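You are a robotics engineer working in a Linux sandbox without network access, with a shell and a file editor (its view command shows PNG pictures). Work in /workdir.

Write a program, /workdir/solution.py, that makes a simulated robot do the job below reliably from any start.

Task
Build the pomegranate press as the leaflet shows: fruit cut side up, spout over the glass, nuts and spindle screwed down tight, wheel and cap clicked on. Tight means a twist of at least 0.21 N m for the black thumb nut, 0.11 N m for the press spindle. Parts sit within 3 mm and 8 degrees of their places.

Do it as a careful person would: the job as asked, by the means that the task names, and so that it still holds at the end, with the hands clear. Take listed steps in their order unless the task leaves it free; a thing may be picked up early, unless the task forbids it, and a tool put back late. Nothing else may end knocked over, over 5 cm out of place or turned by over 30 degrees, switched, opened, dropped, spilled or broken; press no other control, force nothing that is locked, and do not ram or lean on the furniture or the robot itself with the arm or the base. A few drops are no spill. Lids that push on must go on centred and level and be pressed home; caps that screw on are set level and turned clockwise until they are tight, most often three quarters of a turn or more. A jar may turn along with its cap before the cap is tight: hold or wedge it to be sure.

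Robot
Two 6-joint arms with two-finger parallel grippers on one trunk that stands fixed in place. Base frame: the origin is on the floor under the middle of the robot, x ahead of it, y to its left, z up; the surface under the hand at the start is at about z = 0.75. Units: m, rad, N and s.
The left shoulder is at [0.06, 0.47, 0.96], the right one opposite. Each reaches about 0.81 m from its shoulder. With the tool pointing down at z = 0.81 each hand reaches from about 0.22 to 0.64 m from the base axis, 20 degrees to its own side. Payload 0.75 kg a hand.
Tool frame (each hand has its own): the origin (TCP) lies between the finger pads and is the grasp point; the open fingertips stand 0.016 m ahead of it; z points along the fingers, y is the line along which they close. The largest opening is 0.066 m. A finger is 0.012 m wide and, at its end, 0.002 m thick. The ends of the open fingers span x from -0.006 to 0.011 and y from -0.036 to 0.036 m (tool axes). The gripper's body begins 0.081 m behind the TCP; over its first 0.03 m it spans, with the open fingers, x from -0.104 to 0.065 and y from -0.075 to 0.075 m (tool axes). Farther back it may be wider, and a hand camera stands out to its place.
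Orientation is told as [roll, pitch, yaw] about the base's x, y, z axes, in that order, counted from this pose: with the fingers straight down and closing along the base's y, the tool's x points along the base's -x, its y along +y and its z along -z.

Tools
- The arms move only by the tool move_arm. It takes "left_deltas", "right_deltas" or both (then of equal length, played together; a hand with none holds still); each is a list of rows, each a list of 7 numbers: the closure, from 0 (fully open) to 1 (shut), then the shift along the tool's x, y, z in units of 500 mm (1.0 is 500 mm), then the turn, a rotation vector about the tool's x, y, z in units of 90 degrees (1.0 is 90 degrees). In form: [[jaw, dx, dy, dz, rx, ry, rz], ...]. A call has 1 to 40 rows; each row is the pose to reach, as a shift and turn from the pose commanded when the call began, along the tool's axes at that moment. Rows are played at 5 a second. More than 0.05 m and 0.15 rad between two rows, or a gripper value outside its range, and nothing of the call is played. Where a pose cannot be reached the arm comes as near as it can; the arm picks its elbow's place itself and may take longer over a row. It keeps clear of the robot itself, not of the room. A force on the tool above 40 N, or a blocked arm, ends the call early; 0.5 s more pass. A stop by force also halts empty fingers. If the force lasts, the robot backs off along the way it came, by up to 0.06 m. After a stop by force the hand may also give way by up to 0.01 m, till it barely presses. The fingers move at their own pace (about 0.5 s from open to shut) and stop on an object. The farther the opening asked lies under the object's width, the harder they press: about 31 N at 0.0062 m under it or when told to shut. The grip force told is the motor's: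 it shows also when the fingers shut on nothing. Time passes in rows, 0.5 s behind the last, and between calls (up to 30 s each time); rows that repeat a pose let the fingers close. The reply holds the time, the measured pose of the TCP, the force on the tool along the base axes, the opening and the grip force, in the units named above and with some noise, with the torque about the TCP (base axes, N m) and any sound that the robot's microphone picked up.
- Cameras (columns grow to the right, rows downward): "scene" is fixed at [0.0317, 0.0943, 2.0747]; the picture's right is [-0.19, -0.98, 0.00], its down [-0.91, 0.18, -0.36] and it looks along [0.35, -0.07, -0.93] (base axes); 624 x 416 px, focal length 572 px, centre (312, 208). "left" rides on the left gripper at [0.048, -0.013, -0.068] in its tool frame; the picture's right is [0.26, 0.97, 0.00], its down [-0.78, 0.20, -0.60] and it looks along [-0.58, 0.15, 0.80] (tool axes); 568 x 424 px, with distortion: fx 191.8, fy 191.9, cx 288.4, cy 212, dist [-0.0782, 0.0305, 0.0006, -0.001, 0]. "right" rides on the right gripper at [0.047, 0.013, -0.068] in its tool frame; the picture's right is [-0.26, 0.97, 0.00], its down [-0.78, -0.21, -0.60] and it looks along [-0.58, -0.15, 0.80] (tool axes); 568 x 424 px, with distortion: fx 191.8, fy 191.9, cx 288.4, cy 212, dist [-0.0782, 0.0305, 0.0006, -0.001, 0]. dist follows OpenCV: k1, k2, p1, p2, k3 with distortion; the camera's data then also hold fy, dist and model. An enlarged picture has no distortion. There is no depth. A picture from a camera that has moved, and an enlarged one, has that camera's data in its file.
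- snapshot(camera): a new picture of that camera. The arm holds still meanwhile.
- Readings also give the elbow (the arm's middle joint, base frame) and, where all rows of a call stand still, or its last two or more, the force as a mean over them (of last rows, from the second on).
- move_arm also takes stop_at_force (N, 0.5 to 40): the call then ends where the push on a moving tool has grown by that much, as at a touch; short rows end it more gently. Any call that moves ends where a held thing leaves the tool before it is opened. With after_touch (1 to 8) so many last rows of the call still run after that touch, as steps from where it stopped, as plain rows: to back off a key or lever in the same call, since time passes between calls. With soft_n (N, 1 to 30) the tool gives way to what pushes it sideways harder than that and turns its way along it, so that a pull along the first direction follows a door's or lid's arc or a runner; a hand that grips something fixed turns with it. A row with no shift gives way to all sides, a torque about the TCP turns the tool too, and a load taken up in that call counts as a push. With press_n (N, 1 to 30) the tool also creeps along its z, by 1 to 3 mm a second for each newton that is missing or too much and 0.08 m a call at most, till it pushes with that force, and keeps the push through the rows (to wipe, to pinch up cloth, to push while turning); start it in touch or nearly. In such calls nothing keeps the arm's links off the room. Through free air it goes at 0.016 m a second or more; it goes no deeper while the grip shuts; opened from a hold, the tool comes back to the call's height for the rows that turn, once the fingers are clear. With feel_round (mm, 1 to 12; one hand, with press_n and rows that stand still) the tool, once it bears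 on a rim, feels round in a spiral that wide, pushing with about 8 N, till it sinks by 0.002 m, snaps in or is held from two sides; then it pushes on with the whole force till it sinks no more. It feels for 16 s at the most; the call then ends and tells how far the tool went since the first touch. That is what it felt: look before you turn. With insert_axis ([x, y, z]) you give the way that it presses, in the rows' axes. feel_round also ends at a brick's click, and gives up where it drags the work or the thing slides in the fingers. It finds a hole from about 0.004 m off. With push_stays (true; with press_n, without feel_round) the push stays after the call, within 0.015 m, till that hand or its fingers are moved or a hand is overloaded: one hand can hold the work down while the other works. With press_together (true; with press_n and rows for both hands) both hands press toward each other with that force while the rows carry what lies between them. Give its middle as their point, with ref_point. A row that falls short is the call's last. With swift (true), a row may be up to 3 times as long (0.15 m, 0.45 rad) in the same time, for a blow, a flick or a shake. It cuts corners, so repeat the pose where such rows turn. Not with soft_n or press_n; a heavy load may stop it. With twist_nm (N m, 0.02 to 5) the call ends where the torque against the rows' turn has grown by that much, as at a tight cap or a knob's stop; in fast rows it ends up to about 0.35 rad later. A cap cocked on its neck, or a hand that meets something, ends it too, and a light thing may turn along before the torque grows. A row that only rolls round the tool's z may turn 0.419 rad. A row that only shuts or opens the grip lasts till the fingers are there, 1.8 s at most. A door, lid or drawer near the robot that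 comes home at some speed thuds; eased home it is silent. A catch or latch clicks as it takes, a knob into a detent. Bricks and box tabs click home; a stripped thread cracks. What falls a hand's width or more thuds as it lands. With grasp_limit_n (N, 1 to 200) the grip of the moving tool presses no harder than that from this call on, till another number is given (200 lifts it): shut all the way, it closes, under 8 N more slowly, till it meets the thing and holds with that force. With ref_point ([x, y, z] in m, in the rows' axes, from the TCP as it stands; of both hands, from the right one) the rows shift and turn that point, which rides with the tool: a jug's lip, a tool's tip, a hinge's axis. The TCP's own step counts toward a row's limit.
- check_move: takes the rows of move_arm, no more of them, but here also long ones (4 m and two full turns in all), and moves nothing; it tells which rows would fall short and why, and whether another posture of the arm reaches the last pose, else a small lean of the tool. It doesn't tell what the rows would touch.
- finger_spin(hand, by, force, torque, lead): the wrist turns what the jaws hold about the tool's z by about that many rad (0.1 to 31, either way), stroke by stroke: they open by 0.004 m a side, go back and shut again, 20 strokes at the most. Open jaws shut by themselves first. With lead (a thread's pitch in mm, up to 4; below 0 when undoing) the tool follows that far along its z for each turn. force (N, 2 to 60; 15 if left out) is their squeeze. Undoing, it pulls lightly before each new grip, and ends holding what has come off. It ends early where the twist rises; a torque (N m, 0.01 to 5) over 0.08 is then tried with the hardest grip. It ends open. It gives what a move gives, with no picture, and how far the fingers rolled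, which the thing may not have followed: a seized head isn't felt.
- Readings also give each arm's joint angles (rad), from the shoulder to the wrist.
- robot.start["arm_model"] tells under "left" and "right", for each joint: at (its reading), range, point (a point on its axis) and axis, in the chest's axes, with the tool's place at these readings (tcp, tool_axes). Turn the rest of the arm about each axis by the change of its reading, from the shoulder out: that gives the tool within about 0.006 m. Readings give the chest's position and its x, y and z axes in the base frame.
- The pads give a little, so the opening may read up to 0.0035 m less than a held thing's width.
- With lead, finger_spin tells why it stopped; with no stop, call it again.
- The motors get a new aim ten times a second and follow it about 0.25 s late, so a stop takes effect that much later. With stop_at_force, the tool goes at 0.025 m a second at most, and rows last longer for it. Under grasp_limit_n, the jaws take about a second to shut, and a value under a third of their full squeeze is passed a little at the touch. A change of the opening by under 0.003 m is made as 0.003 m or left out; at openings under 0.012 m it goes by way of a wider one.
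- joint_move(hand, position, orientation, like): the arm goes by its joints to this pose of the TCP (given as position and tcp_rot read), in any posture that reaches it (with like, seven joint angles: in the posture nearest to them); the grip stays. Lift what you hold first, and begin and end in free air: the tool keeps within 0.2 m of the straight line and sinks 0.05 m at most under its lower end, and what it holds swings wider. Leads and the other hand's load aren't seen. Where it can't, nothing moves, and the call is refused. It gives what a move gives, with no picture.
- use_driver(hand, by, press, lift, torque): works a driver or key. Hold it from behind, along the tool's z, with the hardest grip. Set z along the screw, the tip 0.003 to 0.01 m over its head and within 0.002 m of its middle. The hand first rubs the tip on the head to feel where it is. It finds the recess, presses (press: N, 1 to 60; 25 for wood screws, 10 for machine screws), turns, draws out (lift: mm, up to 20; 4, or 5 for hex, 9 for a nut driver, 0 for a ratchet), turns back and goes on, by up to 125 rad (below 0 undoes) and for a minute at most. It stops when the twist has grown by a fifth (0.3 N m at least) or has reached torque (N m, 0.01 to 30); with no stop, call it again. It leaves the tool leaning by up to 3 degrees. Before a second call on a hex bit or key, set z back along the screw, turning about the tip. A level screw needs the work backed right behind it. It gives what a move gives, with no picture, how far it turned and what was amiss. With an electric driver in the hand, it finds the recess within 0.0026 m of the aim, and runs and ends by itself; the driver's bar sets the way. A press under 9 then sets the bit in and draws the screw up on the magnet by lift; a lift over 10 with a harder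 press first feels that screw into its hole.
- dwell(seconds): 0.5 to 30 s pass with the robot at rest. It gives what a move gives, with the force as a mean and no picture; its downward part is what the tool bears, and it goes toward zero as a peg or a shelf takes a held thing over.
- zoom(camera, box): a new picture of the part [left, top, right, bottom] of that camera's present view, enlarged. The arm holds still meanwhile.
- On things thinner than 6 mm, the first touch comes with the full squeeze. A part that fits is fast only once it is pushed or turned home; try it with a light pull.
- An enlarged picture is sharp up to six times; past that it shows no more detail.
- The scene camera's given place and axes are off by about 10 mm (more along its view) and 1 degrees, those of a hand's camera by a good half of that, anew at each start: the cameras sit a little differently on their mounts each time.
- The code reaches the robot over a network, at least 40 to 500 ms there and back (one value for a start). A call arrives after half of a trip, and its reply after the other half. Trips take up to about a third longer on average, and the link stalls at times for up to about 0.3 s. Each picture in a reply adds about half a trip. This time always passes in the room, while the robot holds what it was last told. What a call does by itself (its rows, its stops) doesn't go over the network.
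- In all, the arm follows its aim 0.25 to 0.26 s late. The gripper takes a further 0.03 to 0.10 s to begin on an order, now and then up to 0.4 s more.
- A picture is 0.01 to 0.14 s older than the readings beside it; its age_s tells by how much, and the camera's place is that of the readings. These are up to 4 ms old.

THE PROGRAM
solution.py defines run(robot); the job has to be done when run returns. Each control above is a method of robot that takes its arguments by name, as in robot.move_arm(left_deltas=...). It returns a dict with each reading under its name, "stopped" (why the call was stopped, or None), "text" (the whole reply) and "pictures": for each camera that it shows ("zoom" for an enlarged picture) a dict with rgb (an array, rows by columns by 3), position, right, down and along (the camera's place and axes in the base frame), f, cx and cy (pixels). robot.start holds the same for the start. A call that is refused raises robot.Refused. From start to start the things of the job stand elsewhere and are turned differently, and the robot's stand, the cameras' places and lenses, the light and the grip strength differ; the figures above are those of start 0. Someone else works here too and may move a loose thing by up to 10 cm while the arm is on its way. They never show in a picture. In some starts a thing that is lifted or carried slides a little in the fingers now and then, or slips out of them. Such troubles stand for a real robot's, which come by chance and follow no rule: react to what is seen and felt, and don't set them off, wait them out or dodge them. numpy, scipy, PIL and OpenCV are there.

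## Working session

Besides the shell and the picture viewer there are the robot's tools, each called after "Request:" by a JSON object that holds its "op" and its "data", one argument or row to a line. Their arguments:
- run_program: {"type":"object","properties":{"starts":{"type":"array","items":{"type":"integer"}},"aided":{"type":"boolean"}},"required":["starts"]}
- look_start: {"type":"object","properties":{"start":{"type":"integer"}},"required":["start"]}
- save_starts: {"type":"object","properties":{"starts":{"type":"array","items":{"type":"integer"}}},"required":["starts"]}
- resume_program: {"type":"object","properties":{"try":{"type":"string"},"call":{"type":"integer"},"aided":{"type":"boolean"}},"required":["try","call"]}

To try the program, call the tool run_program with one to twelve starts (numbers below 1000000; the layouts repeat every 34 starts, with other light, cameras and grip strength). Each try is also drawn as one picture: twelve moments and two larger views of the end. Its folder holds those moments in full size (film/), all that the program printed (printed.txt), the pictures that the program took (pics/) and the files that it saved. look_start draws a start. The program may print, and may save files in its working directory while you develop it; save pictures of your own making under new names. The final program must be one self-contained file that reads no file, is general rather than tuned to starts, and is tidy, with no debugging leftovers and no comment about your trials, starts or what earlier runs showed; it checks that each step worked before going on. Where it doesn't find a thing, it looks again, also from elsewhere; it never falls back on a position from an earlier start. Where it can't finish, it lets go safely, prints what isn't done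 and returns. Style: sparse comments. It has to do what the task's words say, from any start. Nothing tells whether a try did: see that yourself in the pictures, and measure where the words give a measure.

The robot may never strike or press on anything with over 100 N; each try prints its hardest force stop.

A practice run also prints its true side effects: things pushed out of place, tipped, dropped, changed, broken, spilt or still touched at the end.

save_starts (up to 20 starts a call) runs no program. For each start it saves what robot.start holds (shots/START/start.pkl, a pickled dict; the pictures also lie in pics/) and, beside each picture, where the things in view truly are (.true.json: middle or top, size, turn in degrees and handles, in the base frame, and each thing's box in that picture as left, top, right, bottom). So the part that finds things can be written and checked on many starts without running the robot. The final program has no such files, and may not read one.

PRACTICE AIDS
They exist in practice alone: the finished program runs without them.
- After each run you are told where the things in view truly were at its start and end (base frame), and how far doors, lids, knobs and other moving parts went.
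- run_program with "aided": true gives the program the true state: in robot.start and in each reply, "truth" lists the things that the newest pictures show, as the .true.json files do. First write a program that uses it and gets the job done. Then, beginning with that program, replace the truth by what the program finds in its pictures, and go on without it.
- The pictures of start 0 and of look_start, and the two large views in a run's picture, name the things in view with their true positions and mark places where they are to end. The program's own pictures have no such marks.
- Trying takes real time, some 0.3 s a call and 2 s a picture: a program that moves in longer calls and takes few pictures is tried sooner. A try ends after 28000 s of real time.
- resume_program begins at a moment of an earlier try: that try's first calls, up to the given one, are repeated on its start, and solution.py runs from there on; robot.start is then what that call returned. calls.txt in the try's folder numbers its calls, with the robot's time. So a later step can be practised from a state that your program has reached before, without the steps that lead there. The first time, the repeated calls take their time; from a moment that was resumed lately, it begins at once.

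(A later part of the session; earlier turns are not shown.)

```bash
cd /workdir && cat src/d_vision.py src/e_arm.py
```

```text
# ---------------------------------------------------------------- fitting shapes to pictures

class View:
    """An undistorted picture, the pose of its camera and the colour gradients in it."""

    def __init__(self, picture, T):
        self.rgb, self.T, self.f = np.asarray(picture["rgb"])[..., :3], T, picture["f"]
        self.centre = np.array([picture["cx"], picture["cy"]]) - 0.5
        self.size = np.array(self.rgb.shape[1::-1])
        self.smooth = cv2.GaussianBlur(self.rgb.astype(np.float32), (0, 0), 1.0)
        self.gx, self.gy = gradients(self.smooth)
        self.grain = max(1.0, 2.5 * float(np.median(np.sqrt((self.gx ** 2 + self.gy ** 2).sum(2)))))
        self.maps = {}

    @property
    def eye(self):
        return self.T[:3, 3]

    def pixels(self, points):
        local = apply(inv(self.T), points)
        return local[..., :2] / np.maximum(local[..., 2:], 1e-3) * self.f + self.centre

    def steeliness(self, blur):
        """For each pixel: 1 on bright metal, -1 on warm colours like the table's, 0 on dark grey."""
        r, g, b = np.moveaxis(np.log(cv2.GaussianBlur(self.smooth, (0, 0), blur) + 4), 2, 0)
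        wood = (r - b > 0.35) & (r - g < 0.5)
        warmth, light = (np.median((r - b)[wood]), np.median(g[wood])) if wood.mean() > 0.02 else (0.7, np.median(g))
        grey = np.clip((warmth - r + b - 0.1) / 0.4, 0, 1)
        return np.float32(grey * np.clip((g - light + 0.9) / 0.4, 0, 1) - 1 + grey)

    def ray(self, pixel):
        return unit(self.T[:3, :3] @ np.r_[(pixel - self.centre) / self.f, 1])

    def inside(self, pixels, margin=3):
        return ((pixels >= margin) & (pixels < self.size - 1 - margin)).all(-1)

    def linearise(self, points, tangents):
        """Pixels, edge normals, and how far each edge moves along its normal when its point moves."""
        local = apply(inv(self.T), points)
        slope = local[:, :2] / local[:, 2:]
        along = tangents @ self.T[:3, :3]
        along = unit(along[:, :2] - slope * along[:, 2:])
        normals = np.c_[-along[:, 1], along[:, 0]]
        gain = np.c_[normals, -(normals * slope).sum(1)] * self.f / local[:, 2:]
        return slope * self.f + self.centre, normals, gain @ self.T[:3, :3].T

    def nearest_edges(self, pixels, normals, width):
        """Distance along each normal to the likeliest edge, and how well that edge supports the point."""
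        steps = np.arange(-int(2.5 * width) - 2, int(2.5 * width) + 3)
        along = np.c_[normals[:, 1], -normals[:, 0]]
        gx = gy = 0
        for slide in (-2, 0, 2):
            at = ((pixels + slide * along)[:, None] + steps[:, None] * normals[:, None]).astype(np.float32)
            gx = gx + cv2.remap(self.gx, at, None, cv2.INTER_LINEAR) / 3
            gy = gy + cv2.remap(self.gy, at, None, cv2.INTER_LINEAR) / 3
        nx, ny = normals[:, 0, None, None], normals[:, 1, None, None]
        across, askew = norm(gx * nx + gy * ny), norm(gx * ny - gy * nx)[:, 1:-1]
        before, peak, after = across[:, :-2], across[:, 1:-1], across[:, 2:]
        place = steps[1:-1] + np.clip(0.5 * (after - before) / np.maximum(2 * peak - before - after, 1e-6), -1, 1)
        support = peak ** 2 / (peak ** 2 + self.grain ** 2 + (3 * askew) ** 2) * ((peak >= before) & (peak > after))
        support *= np.exp(-0.5 * (place / width) ** 2)
        best = np.arange(len(pixels)), support.argmax(1)
        return place[best], support[best]

    def edge_maps(self, shrink):
        """For each of twelve directions, how much each pixel of the shrunk picture lies on such an edge."""
        if shrink not in self.maps:
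            small = cv2.resize(self.smooth, None, fx=1 / shrink, fy=1 / shrink, interpolation=cv2.INTER_AREA)
            self.maps[shrink] = oriented_edges(small)
        return self.maps[shrink]


def gradients(image):
    return cv2.Sobel(image, cv2.CV_32F, 1, 0, scale=0.125), cv2.Sobel(image, cv2.CV_32F, 0, 1, scale=0.125)


def oriented_edges(image):
    gx, gy = gradients(image)
    xx, yy, xy = (gx * gx).sum(2), (gy * gy).sum(2), (gx * gy).sum(2)
    grain = max(1.0, 9 * float(np.median(xx + yy)))
    maps = []
    for a in np.arange(12) * math.pi / 12:
        c, s = math.cos(a), math.sin(a)
        across = np.maximum(c * c * xx + s * s * yy + 2 * c * s * xy, 0)
        crest = across / (cv2.dilate(across, np.ones((3, 3))) + 1e-6)
        strength = across / (across + grain + 6 * np.maximum(xx + yy - across, 0)) * np.sqrt(crest)
        maps.append(strength - 0.6 * cv2.blur(strength, (9, 9)))
    return maps


def outline(view, shape, T, blockers=(), spacing=7.0, margin=3):
    """The points of a shape's edges that the view shows, and their tangents, in the shape's frame."""
    eye = apply(inv(T), view.eye)
    depth = max((apply(T, shape.middle) - view.eye) @ view.T[:3, 2], 0.04)
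    points, tangents = shape.edges(eye, spacing * depth / view.f)
    outer = apply(T, points)
    keep = view.inside(view.pixels(outer), margin) & ((outer - view.eye) @ view.T[:3, 2] > 0.02)
    keep &= np.abs((unit(points - eye) * tangents).sum(1)) < 0.96
    points, tangents = points[keep], tangents[keep]
    for other, pose in [(shape, T), *blockers]:
        keep = ~other.hides(apply(inv(pose) @ T, points), apply(inv(pose), view.eye))
        points, tangents = points[keep], tangents[keep]
    return points, tangents


class Fit:
    """A pose, the share of its outline found in the pictures, and what the pictures tell about it."""

    def __init__(self, T, score=0.0, count=0, info=np.zeros((6, 6)), pull=np.zeros(6), surprise=0.0):
        self.T, self.score, self.count, self.info, self.pull, self.surprise = T, score, count, info, pull, surprise

    @property
    def merit(self):
        return self.score - 0.002 * self.surprise


def refine(sights, shape, prior, doubt, T, widths=(4, 3, 2, 2, 1.3, 1, 1)):
    """Pulls a shape's pose onto the edges in the sights, which are pairs of a view and what may block it."""
    u = np.linalg.lstsq(doubt, offset(prior, T), rcond=1e-6)[0]
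    for k, width in enumerate(widths):
        T = nudged(prior, doubt @ u)
        if k % 4 == 0:
            outlines = [outline(view, shape, T, blockers) for view, blockers in sights]
        info, pull, supports = np.zeros((6, 6)), np.zeros(6), []
        for (view, _), (points, tangents) in zip(sights, outlines):
            if len(points) < 8:
                continue
            outer = apply(T, points)
            pixels, normals, gain = view.linearise(outer, tangents @ T[:3, :3].T)
            gap, support = view.nearest_edges(pixels, normals, width)
            J = np.c_[gain, np.cross(outer - T[:3, 3], gain)]
            weight = support / max(1.0, support.sum() / 40) / (0.7 * width) ** 2
            info += J.T @ (J * weight[:, None])
            pull += J.T @ (gap * weight)
            supports.append(support)
        if not supports:
            return Fit(T)
        step = np.linalg.solve(doubt.T @ info @ doubt + np.eye(len(u)), doubt.T @ pull - u)
        u = u + step
    supports = np.concatenate(supports)
    return Fit(nudged(prior, doubt @ u), supports.mean(), len(supports), info, pull - info @ doubt @ step, u @ u)


def guesses(view, blockers, shape, prior, doubt, count):
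    """Slides the outline over the picture, for a spread of poses, and returns the poses that match best."""
    points, tangents = outline(view, shape, prior, blockers, 10)
    if len(points) < 8:
        return []
    outer = apply(prior, points)
    base = view.pixels(outer)
    flow = np.stack([view.pixels(apply(nudged(prior, d * 0.01), points)) - base for d in doubt.T], -1) * 100
    slide = flow.mean(0)
    warp = (flow - slide).reshape(-1, flow.shape[2])
    _, sizes, modes = np.linalg.svd(warp / math.sqrt(len(points)), full_matrices=False)
    reach = 3 * norm(slide).max()
    shrink = int(np.clip(max(reach / 25, sizes[0] / 2), 2, 4))
    span = int(min(reach, 260) / shrink) + 2
    maps = [cv2.copyMakeBorder(m, *[2 * span] * 4, cv2.BORDER_CONSTANT, value=0.1) for m in view.edge_maps(shrink)]
    counts = np.minimum((2.2 * sizes[:3] / (1.3 * shrink)).astype(int), (6, 2, 1)[:len(sizes)])
    grid = np.stack(np.mgrid[-span:span + 1, -span:span + 1][::-1], -1) * shrink
    steer = slide.T @ np.linalg.inv(slide @ slide.T + np.eye(2))
    found = []
    for index in itertools.product(*[range(-n, n + 1) for n in counts]):
        u = (np.array(index) * 2.2 / (counts + 0.5)) @ modes[:len(counts)]
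        u = u - steer @ (slide @ u)
        T = nudged(prior, doubt @ u)
        pixels, normals, _ = view.linearise(apply(T, points), tangents @ T[:3, :3].T)
        pixels = np.clip(pixels, -shrink * (span - 1), view.size + shrink * (span - 3))
        bins = np.round(np.arctan2(normals[:, 1], normals[:, 0]) / math.pi * 12).astype(int) % 12
        total = np.zeros(grid.shape[:2], np.float32)
        for (x, y), b in zip(np.round((pixels + 0.5) / shrink - 0.5).astype(int) + span, bins):
            total += maps[b][y:y + 2 * span + 1, x:x + 2 * span + 1]
        trials = u + grid @ steer.T
        total = total / len(points) - 0.002 * (trials ** 2).sum(-1)
        peaks = np.argwhere(total == maximum_filter(total, 5))
        for y, x in peaks[np.argsort(-total[tuple(peaks.T)])[:count]]:
            found.append((total[y, x], nudged(prior, doubt @ trials[y, x])))
    return [T for _, T in sorted(found, key=lambda item: -item[0])[:count]]


def locate(sights, shape, prior, doubt, count=4):
    """Finds a shape near its prior pose; doubt is the square root of that pose's covariance."""
    starts = [prior] + [T for view, blockers in sights for T in guesses(view, blockers, shape, prior, doubt, count)]
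    best = max((refine(sights, shape, prior, doubt, T) for T in starts), key=lambda fit: fit.merit)
    return refine(sights, shape, prior, doubt, best.T, (1.5, 1, 1))


def lying(point, yaw, slope, kind):
    """The pose of a long thing whose grip is at the point, its top end toward yaw and raised by the slope."""
    return frame(point, rz(yaw) @ ry(math.pi / 2 - slope)) @ frame((0, 0, -kind.at))


def match_metal(sights, kind, centre, sigma, rounds=9):
    """Lays a turned metal thing's silhouette on images of steeliness. Its place is: grip point, yaw and slope."""
    inner, outer = [], []
    for *_, radius, _, low, high in kind.room:
        for z in np.arange(low + MM, high, 2 * MM):
            inner += [(z, u * (radius - 2 * MM)) for u in np.linspace(-1, 1, int(radius / MM / 2.5) + 1)]
            outer += [(z, side * (radius + 1.5 * MM)) for side in (-1, 1)]
        outer += [(z, side * (radius - 4 * MM)) for z in (low - 2.5 * MM, high + 2.5 * MM) for side in (-1, 1)] * 2
    along, across = np.array(inner + outer).T - [[kind.at], [0]]
    weights = np.r_[np.full(len(inner), 0.5 / len(inner)), np.full(len(outer), -0.5 / len(outer))]
    random, mean, cover = np.random.default_rng(0), np.array(centre, float), np.diag(np.square(sigma))
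    for _ in range(rounds):
        trials = random.multivariate_normal(mean, cover, 1500)
        yaw, slope = trials[:, 3:].T
        axis = np.c_[np.cos(yaw) * np.cos(slope), np.sin(yaw) * np.cos(slope), np.sin(slope)]
        scores = 0
        for view, image in sights:
            side = unit(np.cross(axis, trials[:, :3] - view.eye))
            pixels = view.pixels(trials[:, None, :3] + along[:, None] * axis[:, None] + across[:, None] * side[:, None])
            scores = scores + cv2.remap(image, np.float32(pixels), None, cv2.INTER_LINEAR) @ weights / len(sights)
        best = np.argsort(0.004 * np.square((trials - centre) / sigma).sum(1) - scores)[:40]
        if np.ptp(trials[best, 3]) > 2:
            best = best[abs(wrap(trials[best, 3] - trials[best[0], 3])) < 0.6]
            trials[best, 3] = trials[best[0], 3] + wrap(trials[best, 3] - trials[best[0], 3])
        mean = trials[best].mean(0)
        scatter = trials[best] - mean
        cover = 1.5 * scatter.T @ scatter / len(best) + 0.05 * cover
    return Fit(lying(mean[:3], *mean[3:], kind), float(scores[best[0]]))


# ---------------------------------------------------------------- arms

TOOL_LENGTH = 0.1997
UPPER_ARM, FOREARM = np.array([0.06, 0.0, 0.3]), 0.3
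JOINT_LOW = np.array([-3.0, -1.78, 0.1, -3.0, -1.8, -3.0])
JOINT_HIGH = np.array([3.0, 1.2, 3.05, 3.0, 2.16, 3.0])
DEAD_BAND = np.array([2.5, 5.2, 5.4, 1.8, 2.6, 1.5]) * 1e-3
FULL_OPENING = 0.066
DOWN = np.diag([-1.0, 1.0, -1.0])


def camera_pose(picture):
    u, _, v = np.linalg.svd(np.stack([picture["right"], picture["down"], picture["along"]], 1))
    return frame(picture["position"], u @ v)


class Chain:
    """The geometry of one arm, with the errors of its joint readings and of its camera's mount."""

    def __init__(self, side, start):
        self.side, self.sign = side, 1 if side == "right" else -1
        self.shoulder = np.array([0.06, -0.47 * self.sign, 0.96])
        self.nominal_mount = inv(self.read_pose(start)) @ camera_pose(start["pictures"][side])
        self.guess = np.r_[np.zeros(7), -3e-3, np.zeros(8)]
        self.errors = self.guess.copy()
        self.doubt = np.diag(np.r_[np.array([25, 15, 20, 45, 35, 35, 0.5, 3, 7, 5]) * 1e-3, np.zeros(6)])
        self.doubt[10:, 10:] = spread([4, 4, 10], 0.5, self.nominal_mount[:3, :3])

    def read_pose(self, reply):
        turn = Rotation.from_euler("xyz", reply[self.side + "_tcp_rot"]).as_matrix()
        return frame(reply[self.side + "_position"], turn @ DOWN)

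    def links(self, q):
        """The tool's pose, and a point on each joint's axis and that axis."""
        s = self.sign
        waist = rz(s * q[0])
        upper = waist @ ry(q[1])
        fore = upper @ ry(q[2])
        roll = fore @ rz(s * q[3])
        pitch = roll @ ry(q[4])
        elbow = self.shoulder + upper @ UPPER_ARM
        wrist = elbow + fore[:, 2] * FOREARM
        points = np.array([self.shoulder, self.shoulder, elbow, wrist, wrist, wrist])
        axes = np.array([s * UP, waist[:, 1], waist[:, 1], s * fore[:, 2], roll[:, 1], s * pitch[:, 2]])
        return frame(wrist + pitch[:, 2] * TOOL_LENGTH, pitch @ rz(s * q[5])), points, axes

    def joints(self, T, near=None):
        w = T[:3, 3] - T[:3, 2] * TOOL_LENGTH - self.shoulder
        upper, crank = norm(UPPER_ARM), math.atan2(UPPER_ARM[0], UPPER_ARM[2])
        cosine = (w @ w - upper ** 2 - FOREARM ** 2) / (2 * upper * FOREARM)
        if abs(cosine) > 1:
            return None
        bend, azimuth = math.acos(cosine), math.atan2(w[1], w[0])
        lift = math.atan2(math.hypot(w[0], w[1]), w[2]) - math.atan2(FOREARM * math.sin(bend), upper + FOREARM * cosine)
        M = (rz(azimuth) @ ry(lift + bend)).T @ T[:3, :3]
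        roll, spin = math.atan2(M[1, 2], M[0, 2]), math.atan2(M[2, 1], -M[2, 0])
        pitch = math.acos(min(1.0, max(-1.0, M[2, 2])))
        if abs(wrap(roll - (0 if near is None else self.sign * near[3]))) > (2.2 if near is None else math.pi / 2):
            roll, pitch, spin = wrap(roll + math.pi), -pitch, wrap(spin + math.pi)
        return np.array([self.sign * azimuth, lift - crank, bend + crank, self.sign * roll, pitch, self.sign * spin])
< truncated lines 285-292 >
....sum(1)[:, None] * points[1:5]
        return 9.81 * (arms[:, 0] * axes[1:5, 1] - arms[:, 1] * axes[1:5, 0])

    def misreading(self, q):
        error = self.errors[:6].copy()
        error[1:5] += self.errors[6:10] * self.loads(q)
        return error

    @property
    def mount(self):
        return nudged(self.nominal_mount, self.errors[10:])

    def tool(self, q):
        """Where the tool truly is at these joint readings."""
        return self.links(q + self.misreading(q))[0]

    def readings(self, T, near=None):
        """The joint readings that put the tool truly at T, or None beyond reach."""
        q = self.joints(T, near)
        if q is None:
            return None
        q = q - self.misreading(q - self.errors[:6])
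        bent = q[2] > math.atan2(UPPER_ARM[0], UPPER_ARM[2]) + 0.17
        return q if bent and (q > JOINT_LOW).all() and (q < JOINT_HIGH).all() else None

    def camera(self, q):
        """The camera's true pose, and how it moves with each of the errors."""
        T, points, axes = self.links(q + self.misreading(q))
        C = T @ self.mount
        J = np.r_[np.cross(axes, C[:3, 3] - points).T, axes.T]
        return C, np.c_[J, J[:, 1:5] * self.loads(q), np.kron(np.eye(2), T[:3, :3])]


class FixedCamera:
    def __init__(self, picture):
        self.lens, self.nominal = picture, camera_pose(picture)
        self.guess, self.errors = np.zeros(6), np.zeros(6)
        self.doubt = spread([10, 10, 25], 1.0, self.nominal[:3, :3])

    def camera(self, _):
        return nudged(self.nominal, self.errors), np.eye(6)


class Calibration:
    """Fits the errors of both arms and all three cameras to sightings of the base and of the fingers."""

    def __init__(self, devices):
        self.devices, self.sightings, self.places = devices, [], []
        ends = np.cumsum([len(d.guess) for d in devices])
        self.slots = {d: slice(end - len(d.guess), end) for d, end in zip(devices, ends)}
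        self.size = ends[-1]
        self.covariance = None

    def new_place(self, T):
        self.places.append(level(T))
        self.solve()

    def chain_of(self, device, q, place):
        """The camera's pose, the target's pose, and how the target as seen strays from it with each unknown."""
        C, motion = device.camera(q)
        J = np.zeros((6, self.size + 6 * len(self.places)))
        if place is None:
            target, motion = C @ inv(device.mount), motion * (np.arange(motion.shape[1]) >= 10)
        else:
            target = self.places[place]
            J[:, self.size + 6 * place:self.size + 6 * place + 6] = -np.eye(6)
        J[:, self.slots[device]] = lever(C[:3, 3], target[:3, 3]) @ motion
        return C, target, J

    def doubt(self, device, q, place):
        C, target, J = self.chain_of(device, q, place)
        slack = lever(C[:3, 3], target[:3, 3]) @ spread(0.5, 0.15)
        return root(J @ self.covariance @ J.T + slack @ slack.T)

    def add(self, device, q, place, view, fit):
        M = lever(view.eye, fit.T[:3, 3])
        floor = M @ (spread(0.25, 0.05) if place is not None else spread(0.15, 0.1))
        if isinstance(device, FixedCamera):
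            floor = spread(0.3, 0.05)
        info = fit.info @ np.linalg.inv(np.eye(6) + floor @ floor.T @ fit.info)
        weight = root((info + info.T) / 2).T @ np.kron(np.eye(2), view.T[:3, :3])
        self.sightings.append((device, q, place, inv(view.T) @ fit.T, weight))
        self.solve()

    def weed(self):
        self.sightings = [s for s, misfit in zip(self.sightings, self.misfits) if misfit < 5]
        self.solve()

    def solve(self):
        n = self.size + 6 * len(self.places)
        flat = 1 / np.array([0.1, 0.1, 0.7 * MM, 0.03 * DEG, 0.03 * DEG, 0.5]) ** 2
        for step in range(6):
            H, g = np.zeros((n, n)), np.zeros(n)
            for device, slot in self.slots.items():
                H[slot, slot] = np.linalg.inv(device.doubt @ device.doubt.T)
                g[slot] = H[slot, slot] @ (device.guess - device.errors)
            for k, T in enumerate(self.places):
                slot = slice(self.size + 6 * k, self.size + 6 * k + 6)
                H[slot, slot] = np.diag(flat)
                g[slot] = flat * offset(T, level(T))
            self.misfits = []
            for device, q, place, seen, weight in self.sightings:
                C, target, J = self.chain_of(device, q, place)
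                W = weight @ np.kron(np.eye(2), C[:3, :3].T)
                r, J = W @ offset(target, C @ seen), W @ J
                trust = 1 / (1 + r @ r / 25) if step > 1 else 1.0
                H += trust * J.T @ J
                g -= trust * J.T @ r
                self.misfits.append(norm(r))
            self.covariance = np.linalg.inv(H)
            change = self.covariance @ g
            for device, slot in self.slots.items():
                device.errors = device.errors + change[slot]
            self.places = [nudged(T, d) for T, d in zip(self.places, change[self.size:].reshape(-1, 6))]


class Arm(Chain):
    """Moves one arm by wanted joint readings, leading each joint by the dead band of its friction."""

    def __init__(self, robot, side):
        super().__init__(side, robot.start)
        self.robot, self.lens = robot, robot.start["pictures"][side]
        self.lag, self.jaw = np.zeros(6), 0.0
        self.held, self.gripped, self.clicked = None, 0.0, False
        self.read(robot.start)

    def read(self, reply):
        near = np.delete(np.array(reply[self.side + "_joint angles"], float), 2)
        q = self.joints(self.read_pose(reply), near)
        self.q = near if q is None or np.abs(q - near).max() > 0.1 else q
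        self.opening = reply[self.side + "_grip_width"]
        self.force = np.array(reply[self.side + "_contact_force"])
        self.reply = reply
        self.clicked |= any(sound in reply["text"].partition("heard:")[2] for sound in ("snap", "click"))
        log(f"    {self.side} {self.T[:3, 3] * 1e3} w {self.opening * 1e3:.1f} F {self.force} {said(reply)}")  #DBG

    @property
    def T(self):
        return self.tool(self.q)

    def load(self):
        return None if self.held is None else apply(self.held.pose, self.held.kind.skin)

    def band(self, q):
        """How far each joint trails its aim for its friction, which grows with its load."""
        return DEAD_BAND + np.r_[0, np.abs(self.loads(q)[:2]) * (1.05e-3, 0.5e-3), 0, 0, 0]

    def rows(self, path):
        """The rows that take the arm through these joint readings, and the joint aim that they end on."""
        origin = inv(self.links(self.q + self.lag)[0])
        lead, last, rows = self.lag, self.q, []
        for q in path:
            band = self.band(q)
            lead = np.clip(lead, -band, band)
            lead = lead + (band * np.sign(q - last) - lead) * np.minimum(1, np.abs(q - last) / 1.5e-3)
            T, last = origin @ self.links(q + lead)[0], q
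            rows.append([self.jaw, *(T[:3, 3] / 0.5), *(rotvec(T[:3, :3]) / (math.pi / 2))])
        return rows, last + lead

    def took(self, reply, aim=None, free=False):
        self.read(reply)
        short = f"{self.side} hand out of reach" in reply["text"]
        self.lag = np.zeros(6) if aim is None or short or reply["stopped"] else aim - self.q
        if self.held and (self.opening < 0.5 * self.gripped or "left the tool" in str(reply["stopped"])):
            thing, self.held = self.held, None
            thing.lose("has left the fingers")
        if aim is not None and not reply["stopped"] and (short or free):
            miss = offset(self.links(self.q)[0], self.links(aim)[0])
            if norm(miss[:3]) > 0.035 or norm(miss[3:]) > 0.15:
                raise Trouble(f"the {self.side} arm has fallen short of its way")

    def relax(self, share=1.0, dragged=0):
        """A free joint trails its aim by its dead band if it was just dragged along, and never by more."""
        band = self.band(self.q)
        self.lag += share * (np.where(dragged, dragged * band, np.clip(self.lag, -band, band)) - self.lag)

    def play(self, path, free=True, **options):
        while path:
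            turn = np.cumsum(norm(np.diff([self.q] + path, axis=0)))
            count = max(1, min(40, int((turn < 2.2).sum())))
            part, path, before = path[:count], path[count:], self.q
            rows, aim = self.rows(part)
            self.took(self.robot.move_arm(**{self.side + "_deltas": rows}, **options), aim, free)
            if self.reply["stopped"]:
                if free and "stop_at_force" not in options:
                    raise Trouble(f"the {self.side} arm was stopped: {self.reply['stopped']}")
                return
            if free:
                went, least = (self.q - part[-6], 5e-3) if count > 5 else (self.q - before, 0.8e-3)
                way = np.sign(aim - part[-1])
                self.relax(min(0.25 + 1.5 * turn[count - 1], 1), way * (way * went > least))

    def paced(self, legs, speed):
        """One joint reading per row along the legs, easing in and out of each."""
        path = []
        for leg in legs:
            poses = [self.links(q)[0] for q in leg]
            moves = np.array([offset(A, B) for A, B in zip(poses, poses[1:])])
            cost = np.max([norm(moves[:, :3]) / speed, norm(moves[:, 3:]) / 0.1, np.abs(np.diff(leg, axis=0)).max(1) / 0.14], 0)
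            marks = np.r_[0, np.cumsum(cost + 1e-9)]
            if marks[-1] < 0.01:
                continue
            count = int(marks[-1] + 2.0)
            strides = np.minimum(1, 0.4 * np.minimum(np.arange(count) + 1, count - np.arange(count)))
            while strides.sum() < marks[-1]:
                strides = np.insert(strides, count // 2, 1)
            stops = np.cumsum(strides) / strides.sum() * marks[-1]
            path += list(np.array([np.interp(stops, marks, joint) for joint in np.transpose(leg)]).T)
        return path

    def follow(self, legs, speed=0.034, **options):
        path = self.paced(legs, speed)
        if path:
            self.play(path + path[-1:], **options)

    def leg(self, q, B, turns=0):
        """Joint readings from q to the pose B, the wrist going straight and the tool turning about the vertical."""
        A = self.tool(q)
        swing = yaw_of(B @ inv(A)) + turns * math.tau
        lean = rotvec(rz(-swing) @ B[:3, :3] @ A[:3, :3].T)
        start, end = (T[:3, 3] - T[:3, 2] * TOOL_LENGTH for T in (A, B))
        count = int(max(norm(end - start) / 0.012, (abs(swing) + norm(lean)) / 0.07)) + 1
        path = [q]
        for s in np.arange(1, count + 1) / count:
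            R = rz(s * swing) @ rot(s * lean) @ A[:3, :3]
            q = self.readings(frame(start + s * (end - start) + R[:, 2] * TOOL_LENGTH, R), q)
            if q is None or np.abs(q - path[-1]).max() > 0.45:
                return None
            path.append(q)
        return path

    def line(self, T, speed=0.02, **options):
        leg = self.leg(self.q, T)
        if leg is None:
            raise Trouble(f"the {self.side} arm cannot go there")
        self.follow([leg], speed, **options)

    def stray(self, T, point):
        """What is left to go to T, told at a point that rides with the tool."""
        now = self.T
        return np.r_[apply(T, point) - apply(now, point), rotvec(T[:3, :3] @ now[:3, :3].T)]

    def settle(self, T, point=(0, 0, 0.01), within=0.6 * MM, rise=0.0, slack=1.5 * MM, tries=5):
        """Closes in on T in small steps, coming down from `rise` above it, till the point is in place."""
        for step in range(tries):
            gap = self.stray(T, point)
            if norm(gap[:2]) < within and abs(gap[2]) < slack and norm(gap[3:]) < 0.8 * DEG:
                break
            if gap[2] < -slack:
                gap[2] = min(gap[2] + max(0.0, rise - (step + 1) * 2 * MM), 0)
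            elif gap[2] < slack:
                gap[2] = -0.3 * MM
            gap[3:] *= 0.6
            now = self.T
            q = self.readings(nudged(now, lever(apply(now, point), now[:3, 3]) @ gap), self.q)
            if q is None:
                break
            self.play([q, q])
        log(f"settle {step} {np.round(self.stray(T, point) / np.repeat([MM, DEG], 3), 1)}")  #DBG
        return norm(self.stray(T, point)[:2])

    def roll(self, angle, step, lead=0.0, **options):
        """Turns the tool about its own axis, advancing by `lead` a turn; tells how far the wrist has gone."""
        turns = np.linspace(0, angle, math.ceil(abs(angle) / step) + 1)
        rows = [[self.jaw, 0, 0, a / math.tau * lead / 0.5, 0, 0, a / (math.pi / 2)] for a in turns[1:]]
        before, aim = self.q[5], self.q + self.lag
        ahead = self.joints(self.links(aim)[0] @ frame((0, 0, angle / math.tau * lead)), aim)
        aim = np.r_[(aim if ahead is None else ahead)[:5], aim[5] + self.sign * angle]
        self.took(self.robot.move_arm(**{self.side + "_deltas": rows}, **options), aim)
        return self.sign * (self.q[5] - before)

    def set_jaw(self, opening, force=None):
        self.jaw = float(np.clip(1 - opening / FULL_OPENING, 0, 1))
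        options = {} if force is None else {"grasp_limit_n": force}
        self.read(self.robot.move_arm(**{self.side + "_deltas": [[self.jaw, 0, 0, 0, 0, 0, 0]] * (1 if force is None else 2)}, **options))

    def look(self, points, margin=1.15):
        """An enlarged picture of the hand's camera that takes in these points."""
        lens, size = self.lens, np.array(self.lens["rgb"].shape[1::-1])
        local = apply(inv(self.camera(self.q)[0]), points)
        slope = np.clip(local[:, :2] / np.maximum(local[:, 2:], 0.02), -1.3, 1.3)
        r2 = np.minimum((slope ** 2).sum(1, keepdims=True), 1.5)
        pixels = slope * (1 + lens["dist"][0] * r2 + lens["dist"][1] * r2 ** 2) * lens["f"] + (lens["cx"], lens["cy"])
        share = np.clip((np.ptp(pixels, axis=0) * margin / size).max(), 1 / 6, 0.75)
        corner = np.clip((pixels.min(0) + pixels.max(0) - share * size) / 2, 0, (1 - share) * size)
        window = [int(v) for v in (*corner, *(corner + share * size))]
        for _ in range(3):
            before = self.links(self.q)[0]
            reply = self.robot.zoom(camera=self.side, box=window)
            picture = reply["pictures"]["zoom"]
            seen = camera_pose(picture) @ inv(self.nominal_mount)
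            q = self.joints(seen, self.q)
            self.q = self.q if q is None else q
            if norm(offset(before, seen)[:3]) < 0.5 * MM:
                break
        return View(picture, self.camera(self.q)[0])

    def covers(self, points):
        """Which of these points, given in the tool's frame, lie in the picture of the hand's camera."""
        local = apply(inv(self.mount), points)
        return (np.abs(local[:, :2]) < (1.15, 0.95) * local[:, 2:]).all(1)

    def blockers(self):
        return [(fingers(self.opening, 1.5), self.T)]
```

```bash
cd /workdir && cat src/f_plan.py src/h_cell.py
```

```text
# ---------------------------------------------------------------- keeping clear

def distances(points, obstacles, floor=True):
    """Signed distance from each point to the nearest obstacle or to the table."""
    x, y, hx, hy, r, wall, low, high, c, s = obstacles.T
    dx, dy, z = points[:, :1] - x, points[:, 1:2] - y, points[:, 2:]
    u, v = np.abs(c * dx + s * dy) - hx, np.abs(c * dy - s * dx) - hy
    side = np.hypot(np.maximum(u, 0), np.maximum(v, 0)) + np.minimum(np.maximum(u, v), 0) - r
    side = np.where(wall > 0, np.abs(side + wall / 2) - wall / 2, side)
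    over = np.maximum(low - z, z - high)
    gap = np.hypot(np.maximum(side, 0), np.maximum(over, 0)) + np.minimum(np.maximum(side, over), 0)
    return np.minimum(gap.min(1, initial=1.0), points[:, 2] - TABLE if floor else 1.0)


def finger_skin():
    points = []
    for z in (*np.arange(15.5, -20, -3), -22, -27, -33, -40, -50, -60):
        s = (15.5 - max(z, -40)) / 55.5
        low, high = (-1.6 - 20.4 * s, 8.4 + 10.5 * s) if z > -45 else (-29, 26)
        points += [(x, y, z) for x in np.linspace(low, high, 3 + 2 * (z < -10)) for y in (5.5 * s, 1.8 + 24.6 * s)]
    return np.array(points) * MM


def hand_balls():
    """Balls (middle and radius) that fill the gripper's body, its camera and its housing, with a margin."""
    balls = [(x, y, -96, 21) for x in (-10, 10) for y in np.linspace(-60, 60, 7)]
    balls += [(x, y, z, 20) for x, z in ((32, -85), (52, -76)) for y in (-14, 14)]
    balls += [(x, y, z, 22) for x, z in ((-35, -122), (-60, -127), (-88, -116), (-82, -135)) for y in (-10, 10)]
    balls += [(0, 0, z, 42) for z in (-125, -150, -175, -200)]
    return np.array(balls) * MM


FINGER_SKIN, HAND_BALLS = finger_skin(), hand_balls()


def finger_points(opening):
    return np.vstack([(FINGER_SKIN + (0, opening / 2, 0)) * (1, side, 1) for side in (-1, 1)])


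def clearance(arm, q, obstacles, opening, load=None, exempt=None, floor=True):
    """How near the fingers, the held thing's points or the arm come to the obstacles.

    The fingers are not checked against the `exempt` obstacles, which they are meant to touch.
    """
    T, joints, _ = arm.links(q + arm.misreading(q))
    tips = apply(T, finger_points(opening) if load is None else np.vstack([finger_points(opening), load]))
    limb = joints[3] + np.linspace(0.1, 1, 8)[:, None] * (joints[2] - joints[3])
    bulk = np.vstack([apply(T, HAND_BALLS[:, :3]), limb])
    everything = obstacles if exempt is None else np.vstack([obstacles, exempt])
    return min(distances(tips, obstacles, floor).min(), (distances(bulk, everything) - np.r_[HAND_BALLS[:, 3], [0.04] * 8]).min())


def lifted(arm, q, height):
    """The leg that raises the tool to a height, drawing it in toward the shoulder where it must."""
    T = arm.tool(q)
    inward = unit((arm.shoulder - T[:3, 3] + T[:3, 2] * TOOL_LENGTH) * (1, 1, 0))
    for pull in (0, 0.01, 0.025, 0.05, 0.09):
        leg = arm.leg(q, shifted(T, UP * max(height - T[2, 3], 0) + inward * pull))
        if leg is not None:
            return leg, pull > 0
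    return None, False


def route(arm, start, goal, obstacles, opening, load=None, gap=0.012):
    """Legs from one set of joint readings to another: up no higher than needed, across, and down."""
    ends = [arm.tool(q) for q in (start, goal)]
    floor = [clearance(arm, q, obstacles, opening, load) for q in (start, goal)]

    def clear(leg, least):
        return all(clearance(arm, q, obstacles, opening, load) >= least for q in leg[::-1])

    low, high = sorted(T[2, 3] for T in ends)
    least = [min(f - 1.5 * MM, 4 * MM) for f in floor]
    for loosely, height in itertools.product((load is None, True), [low, *np.arange(high, 1.2, 0.02)]):
        (up, _), (down, _) = lifted(arm, start, height), lifted(arm, goal, height)
        if up is None or down is None:
            continue
        options = [arm.leg(up[-1], arm.tool(down[-1]), turns) for turns in (0, 1, -1)]
        options = [leg for leg in options if leg is not None and np.abs(leg[-1] - down[-1]).max() < 0.05]
        if loosely:
            options.append(list(np.linspace(up[-1], down[-1], 2 + int(np.abs(up[-1] - down[-1]).max() / 0.03))))
        for across in options:
            if clear(across, gap) and clear(up, least[0]) and clear(down, least[1]):
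                return [up, across, down[::-1]]
    return None


# ---------------------------------------------------------------- choosing grips

TILTS = np.array([0, -12, 12, -22, 22, -32, 32, -41, 41, -50, 50, -60, 60, -72, 72, -85, 85]) * DEG


def hand_pose(point, azimuth, tilt, grip=(0, 0, 0)):
    """The tool's pose with `grip` at the point; a positive tilt leans the hand back, away from the azimuth."""
    return frame(point, rz(azimuth) @ ry(-tilt) @ DOWN) @ frame(-np.array(grip, float))


def grip_pose(kind, azimuth, tilt, side):
    """The tool's pose in the frame of the thing that it grips; on side 0 it pinches the flat faces of a head."""
    if side == 0:
        return hand_pose((0, 0, kind.at), azimuth, tilt) @ frame(R=rz(math.pi / 2)) @ frame((-3.4 * MM, 0, -22.5 * MM))
    lift = 5 * MM * (abs(math.cos(tilt)) + abs(math.sin(tilt)) - 1) if kind.at < 0.013 else 0
    point = rz(azimuth) @ (0, side * kind.aside, kind.at + lift)
    return hand_pose(point, azimuth, tilt, (2.5 * MM * (tilt != 0), 0, 10.5 * MM))


def holds(thing, T):
    """The tilts and sides by which a thing at this pose may be gripped."""
    found = list(itertools.product(TILTS, (1, -1) if thing.kind.aside else (1,)))
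    if lies(T):
        found += [(sign * tilt * DEG, 1) for tilt in (97, 110, 122, 133) for sign in (-1, 1)]
        found += [(sign * math.pi / 2, 0) for sign in (-1, 1) if thing.name == "spindle"]
    return found


def azimuths(thing, side):
    return [a for a in np.arange(24) * math.tau / 24 if thing.name != "pan" or side * math.cos(a) > -0.7]


def strain(q):
    """A price for postures near a straight elbow, a straight wrist or the end of a joint's travel."""
    ends = np.minimum(q - JOINT_LOW, JOINT_HIGH - q)[[0, 1, 3, 4, 5]]
    return 2 * math.exp((0.3 - q[2]) / 0.15) + 3 * math.exp(-abs(q[4]) / 0.2) + (q[4] < 0) + np.exp(-ends / 0.1).sum() + 0.1 * q[3] ** 2


class Stances:
    """The ways in which the arms can hold a thing at one pose and raise it straight by `rise`."""

    def __init__(self, thing, T, rise, obstacles, seat=False):
        self.thing, self.T, self.rise, self.seat, self.known = thing, T, rise, seat, {}
        self.opening, self.least = (thing.kind.ajar, -0.5 * MM) if seat else (thing.kind.open, 1.5 * MM)
        self.own = thing.obstacles(T)
        reach = norm(obstacles[:, :2] - T[:2, 3]) - norm(obstacles[:, 2:4]) - obstacles[:, 4]
        self.obstacles = obstacles[reach < 0.4]

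    def price(self, arm, grip):
        T = self.T @ grip
        if abs(T[2, 1]) > 0.35 or T[2, 2] > 0.1 or apply(T, finger_points(self.opening))[:, 2].min() < TABLE - 1 * MM:
            return math.inf
        q = arm.readings(T)
        top = None if q is None else arm.readings(raised(T, self.rise), q)
        if top is None or np.abs(top - q).max() > 1.2:
            return math.inf
        gap = 1.0
        for height in np.r_[0, self.rise, np.arange(0.035, TABLE + 0.2 - T[2, 3], 0.035)]:
            on_way = arm.readings(raised(T, height), q) if height else q
            if on_way is not None:
                spare = clearance(arm, on_way, self.obstacles, self.opening, exempt=self.own, floor=False)
                gap = min(gap, spare - 4 * MM * (height > self.rise + 0.01))
            if gap < self.least:
                return math.inf
        lean = math.atan2(-T[2, 0], -T[2, 2])
        price = 4 * math.exp(-gap / (5 * MM)) + max(strain(q), strain(top)) + (lean / 0.8) ** 2 + 0.6 * max(lean, 0) + 3 * abs(T[2, 1])
        if self.seat and len(self.thing.kind.marks):
            marks = apply(inv(grip), self.thing.kind.marks)
            price += (~arm.covers(marks) | fingers(self.thing.kind.width, 2).hides(marks, arm.mount[:3, 3])).sum()
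        return price

    def options(self, arm, tilt, side):
        key = arm, tilt, side
            prices = [(self.price(arm, grip_pose(self.thing.kind, a, tilt, side)), a) for a in azimuths(self.thing, side)]
            self.known[key] = sorted(option for option in prices if option[0] < math.inf)


class Carry:
    """Which arm takes a thing, by which grip, and by how much it turns a round thing on the way."""

    def __init__(self, price, arm, grip, turn):
        self.price, self.arm, self.grip, self.turn = price, arm, grip, turn


def carries(arms, source, target):
    """The ways to take a thing from one pose to another in one go, the cheapest first."""
    kind, found = source.thing.kind, []
    for (tilt, side), arm in itertools.product(holds(source.thing, source.T), arms):
        if not lies(target.T) and any((tilt / 0.8) ** 2 > carry.price for carry in found) or not source.options(arm, tilt, side):
            continue
        for (first, a), (second, b) in itertools.product(source.options(arm, tilt, side), target.options(arm, tilt, side)):
            turn = wrap(b - a)
            if not kind.symmetry or abs(math.remainder(turn, kind.symmetry)) < 1e-6:
                swing = norm(rotvec(target.T[:3, :3] @ rz(turn) @ source.T[:3, :3].T))
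                found.append(Carry(first + second + 0.1 * swing + (side == 0), arm, (a, tilt, side), turn))
    return sorted(found, key=lambda carry: carry.price)


# ---------------------------------------------------------------- the workplace

TRUNK = np.array([[0, 0, 0.18, 0.7, 0, 0, 0, 0.85, 1, 0]] + [[0.06, y, 0, 0, 0.1, 0, 0, 1.04, 1, 0] for y in (-0.47, 0.47)])
PARTS = ["glass", "strainer", "pan", "disc", "fruit", "basket", "plate", "column", "column", "crossbar",
         "washer", "washer", "nut", "nut", "spindle", "wheel", "cap"]


class Cell:
    """Knows the arms, the cameras and where the things are."""

    def __init__(self, robot):
        self.robot = robot
        self.arms = [Arm(robot, side) for side in HANDS]
        self.camera = FixedCamera(robot.start["pictures"]["scene"])
        self.calibration = Calibration([*self.arms, self.camera])
        self.base = Thing("base")
        self.things = [self.base]
        self.clutter, self.rack, self.ground = TRUNK, None, None

    def obstacles(self, *without):
        standing = [t for t in self.things if t.T is not None and t.holder is None and t not in without]
        return np.vstack([self.clutter] + [t.obstacles() for t in standing])

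    def rest(self, arm):
        return arm.readings(hand_pose((0.15, -0.62 * arm.sign, 1.08), -0.9 * arm.sign, 0))

    def park(self, arm):
        if norm(arm.q - self.rest(arm)) > 0.1:
            self.travel(arm, self.rest(arm), False)

    def travel(self, arm, goal, alone=True, **options):
        for other in self.arms:
            if alone and other is not arm:
                self.park(other)
        legs = route(arm, arm.q, goal, self.obstacles(), arm.opening, arm.load(), **options)
        if legs is None:
            raise Trouble(f"no free way for the {arm.side} arm")
        arm.follow(legs)

    def make_room(self):
        for arm in self.arms:
            up, _ = lifted(arm, arm.q, 1.06)
            up = up or [arm.q]
            arm.follow([up, list(np.linspace(up[-1], self.rest(arm), 40))])

    def viewpoints(self, arm, place, marks):
        """Joint readings, well above everything near a place, from which the hand's camera shows these marks."""
        random, found, hand = np.random.default_rng(1), [], fingers(FULL_OPENING, 3)
        for _ in range(4000):
            point = place + random.uniform((-0.26, -0.22, 0.25), (0, 0.22, 0.32))
            T = hand_pose(point, random.uniform(-2.2, 2.2), random.uniform(-35, 50) * DEG)
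            q = arm.readings(T) if 0.28 < point[0] < 0.6 else None
            if q is None or q[2] < 0.6 or abs(q[3]) > 1.3 or abs(q[5]) > 2.6 or q[4] < 0.4:
                continue
            local = apply(inv(arm.camera(q)[0]), marks)
            if (np.abs(local[:, :2]) < (0.95, 0.75) * local[:, 2:]).all():
                if hand.hides(apply(inv(T), marks), arm.mount[:3, 3]).mean() < 0.1:
                    found.append(q)
        return [q for q in found[:200] if clearance(arm, q, self.obstacles(), FULL_OPENING) > 0.04]

    def sight_base(self, arm):
        calibration, place = self.calibration, len(self.calibration.places) - 1
        T, doubt = calibration.places[place], calibration.doubt(arm, arm.q, place)
        blur = 2 * norm(doubt[:3]).max()
        view = arm.look(np.vstack([apply(T, BASE.corners) + d for d in np.r_[np.eye(3), -np.eye(3)] * blur]), 1.05)
        fit = locate([(view, arm.blockers())], BASE, T, doubt, 6)
        keep(view, [(BASE, fit.T)], "cal")  #DBG
        log(f"sight {arm.side} score {fit.score:.2f} n {fit.count} surprise {fit.surprise:.1f} {mmdeg(offset(T, fit.T))}")  #DBG
        if fit.score < 0.32 or fit.count < 60:
            return False
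        calibration.add(arm, arm.q, place, view, fit)
        self.base.T = calibration.places[place]
        return True

    def sight_fingers(self, arm):
        shape = Shape(*fingers(arm.opening).solids[::2])
        view = arm.look(apply(arm.T, [(x, y, z) for x in (-0.01, 0.02) for y in (-0.045, 0.045) for z in (-0.015, 0.02)]))
        fit = locate([(view, ())], shape, arm.T, self.calibration.doubt(arm, arm.q, None))
        keep(view, [(shape, fit.T)], "fingers")  #DBG
        log(f"fingers {arm.side} score {fit.score:.2f} n {fit.count} surprise {fit.surprise:.1f} {mmdeg(offset(arm.T, fit.T))}")  #DBG
        if fit.score > 0.4:
            self.calibration.add(arm, arm.q, None, view, fit)

    def calibrate(self, arm, views=7):
        """Looks at the base from the postures that tell the most about the arm's errors."""
        calibration, done = self.calibration, 0
        options = self.viewpoints(arm, self.base.T[:3, 3], apply(self.base.T, self.base.kind.skin[::9]))

        def worth(q):
            C, target, J = calibration.chain_of(arm, q, len(calibration.places) - 1)
            far = norm(C[:3, 3] - target[:3, 3]) / 0.3
            J = np.linalg.solve(spread(0.5 * far ** 2, 0.15 * far), J)
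            return np.linalg.slogdet(np.eye(6) + J @ calibration.covariance @ J.T)[1] - 0.2 * norm(q - arm.q)

        for _ in range(min(views + 5, len(options))):
            q = options.pop(max(range(len(options)), key=lambda k: worth(options[k])))
            self.travel(arm, q, gap=0.035)
            done += self.sight_base(arm)
            if done in (4, 6):
                self.sight_fingers(arm)
            if done == views:
                return calibration.weed()
        raise Trouble(f"the {arm.side} camera does not find the base")

    def get_bearings(self):
        self.make_room()
        view = overview(self.robot, self.camera)
        fit = find_base(TopView(view))
        if fit is None:
            raise Trouble("the base is not to be seen")
        self.calibration.new_place(fit.T)
        self.calibration.add(self.camera, None, len(self.calibration.places) - 1, view, fit)
        self.base.T = self.calibration.places[-1]
        for arm in self.arms:
            self.calibrate(arm)
        self.rack = Thing("rack", level(find_rack(self.look_over()).T))
        self.things += [self.rack] + [Thing(name) for name in PARTS]
        for name, seats in RACK_SEATS.items():
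            for thing, at in zip(self.named(name), seats):
                thing.mount(self.rack, frame(np.array(at) * MM))

    def named(self, name):
        return [thing for thing in self.things if thing.name == name]

    def look_over(self):
        for arm in self.arms:
            self.park(arm)
        view = overview(self.robot, self.camera)
        keep(view, [], "over")  #DBG
        return TopView(view)

    def assembly(self, carrier, skip=None):
        """The shape of the base or the rack with all that sits on it, and those things."""
        things = [t for t in self.things if t.parent is carrier and t is not skip]
        return Shape(*carrier.kind.shape.solids, *[Posed(t.kind.shape, t.pose) for t in things]), things

    def follow_up(self, top, carrier, finder):
        """Notices when the base or the rack has been moved."""
        shape, _ = self.assembly(carrier)
        fit = top.fit(shape, level(carrier.T), shift=3, turn=1)
        log(f"  {carrier.name} {fit.score:.2f} {mmdeg(offset(level(carrier.T), fit.T))}")  #DBG
        anew = finder(top) if fit.score < 0.4 else None
        if anew is not None:
            anew = top.fit(shape, level(anew.T), shift=3, turn=1)
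            log(f"  {carrier.name} anew {anew.score:.2f} {mmdeg(offset(level(carrier.T), anew.T))}")  #DBG
            fit = anew if anew.score > fit.score + 0.1 else fit
        move = offset(carrier.T, fit.T)
        if fit.score > 0.3 and (norm(move[:2]) > 5 * MM or abs(move[5]) > 2 * DEG):
            carrier.T = level(fit.T)

    def search(self, thing):
        """Looks for a thing with the hands' cameras, first where the press and the rack hide the table from above."""
        eye, known = self.camera.nominal[:3, 3], [t for t in self.things if t.T is not None]
        behind = [level(t.T)[:3, 3] + 0.11 * unit((t.T[:3, 3] - eye) * (1, 1, 0)) for t in (self.base, self.rack)]
        for place in behind + [np.array([0.48, y, TABLE]) for y in (0.35, 0.05, -0.25)]:
            marks = place + [0.06 * heading(a) for a in range(6)]

            def worth(option):
                C = option[0].camera(option[1])[0]
                hidden = np.any([t.kind.shape.hides(apply(inv(t.T), marks), apply(inv(t.T), C[:3, 3])) for t in known], 0)
                return unit(C[:3, 3] - place)[2] - C[2, 2] - hidden.mean()

            options = [(arm, q) for arm in self.arms for q in self.viewpoints(arm, place + (0.1, 0, 0), marks)[:40]]
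            if options:
                arm, q = max(options, key=worth)
                self.travel(arm, q, gap=0.035)
                view = arm.look(place + 2.5 * (marks - place))
                keep(view, [], "search")  #DBG
                for found in survey(TopView(view), [thing], known):
                    thing.T = found.T
                    return
        raise Trouble(f"the {thing.name} is not to be seen")

    def take_stock(self):
        """Finds the loose parts anew; one that is hidden from above is taken to be where it was last seen."""
        top = self.look_over()
        self.follow_up(top, self.base, find_base)
        self.follow_up(top, self.rack, find_rack)
        loose = [t for t in self.things if t.name in PARTS and t.parent is None]
        known = [t for t in self.things if t not in loose]
        found, hidden = survey(top, loose, known), top.cover([t for t in known if t is not self.rack])
        self.clutter, self.ground = np.vstack([TRUNK, find_clutter(top, known + found)]), Ground(top)
        pairs = [(1 if old.T is None else norm(offset(old.T, new.T)[:3]), old, new)
                 for old in loose for new in found if old.name == new.name]
        for _, old, new in sorted(pairs, key=lambda pair: pair[0]):
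            if old in loose and new in found:
                old.T = new.T
                loose.remove(old)
                found.remove(new)
        for thing in loose:
            if thing.T is not None and hidden[top.cover([thing], 0)].sum() < 0.25 * top.cover([thing], 0).sum():
                thing.T = None
            log(f"not found {thing.name} {thing.T is not None}")  #DBG

    def blockers(self, arm, *skip):
        return arm.blockers() + [(t.kind.shape, t.T) for t in self.things if t.T is not None and t not in skip]

    def aim(self, arm, thing, margin):
        corners = apply(thing.T, thing.kind.skin)
        return arm.look(np.vstack([corners + d for d in np.r_[np.eye(3), -np.eye(3)] * margin]), 1.05)

    def sight(self, arm, thing, shift, turn, view=None, axes=None):
        """Fits a thing to a picture of the hand's camera; shift and turn tell how sure its pose is."""
        view = view or self.aim(arm, thing, 2.5 * max(shift) * MM)
        doubt = lever(apply(thing.T, (0, 0, thing.kind.at)), thing.T[:3, 3]) @ spread(shift, turn, axes)
        sights = [(view, self.blockers(arm, thing))]
        fit = locate(sights, thing.kind.shape, thing.T, doubt)
        if fit.score < 0.5:
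            wider = locate(sights, thing.kind.shape, thing.T, 4 * doubt, 8)
            log(f"  wider {fit.score:.2f} {wider.score:.2f} n {fit.count} {wider.count} {mmdeg(offset(fit.T, wider.T))}")  #DBG
            fit = wider if wider.score > fit.score + 0.15 and wider.count > 0.6 * fit.count else fit
        keep(view, [(thing.kind.shape, fit.T)], thing.name)  #DBG
        log(f"  sight {thing.name} score {fit.score:.2f} n {fit.count} surprise {fit.surprise:.1f} {mmdeg(offset(thing.T, fit.T))}")  #DBG
        return fit

    def sight_press(self, arm, shift=2.0, turn=0.4, views=(), skip=None):
        """Measures the base, with all that is built on it, where the hand's camera sees it now."""
        shape, built = self.assembly(self.base, skip)
        views = [self.aim(arm, self.base, 2 * shift * MM), *views]
        blockers = self.blockers(arm, self.base, *built)
        prior, middle = level(self.base.T), self.base.T[:3, 3] + 0.1 * UP
        doubt = lever(middle, prior[:3, 3]) @ spread([shift, shift, 2], [0.4, 0.4, turn])
        fit = locate([(view, blockers) for view in views], shape, prior, doubt, 2)
        [keep(view, [(shape, fit.T)], "press") for view in views[::2]]  #DBG
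        log(f"  sight press score {fit.score:.2f} n {fit.count} surprise {fit.surprise:.1f} {mmdeg(offset(prior, fit.T))}")  #DBG
        if fit.score < 0.25:
            raise Trouble("the press is not where it was")
        self.base.T = fit.T
```

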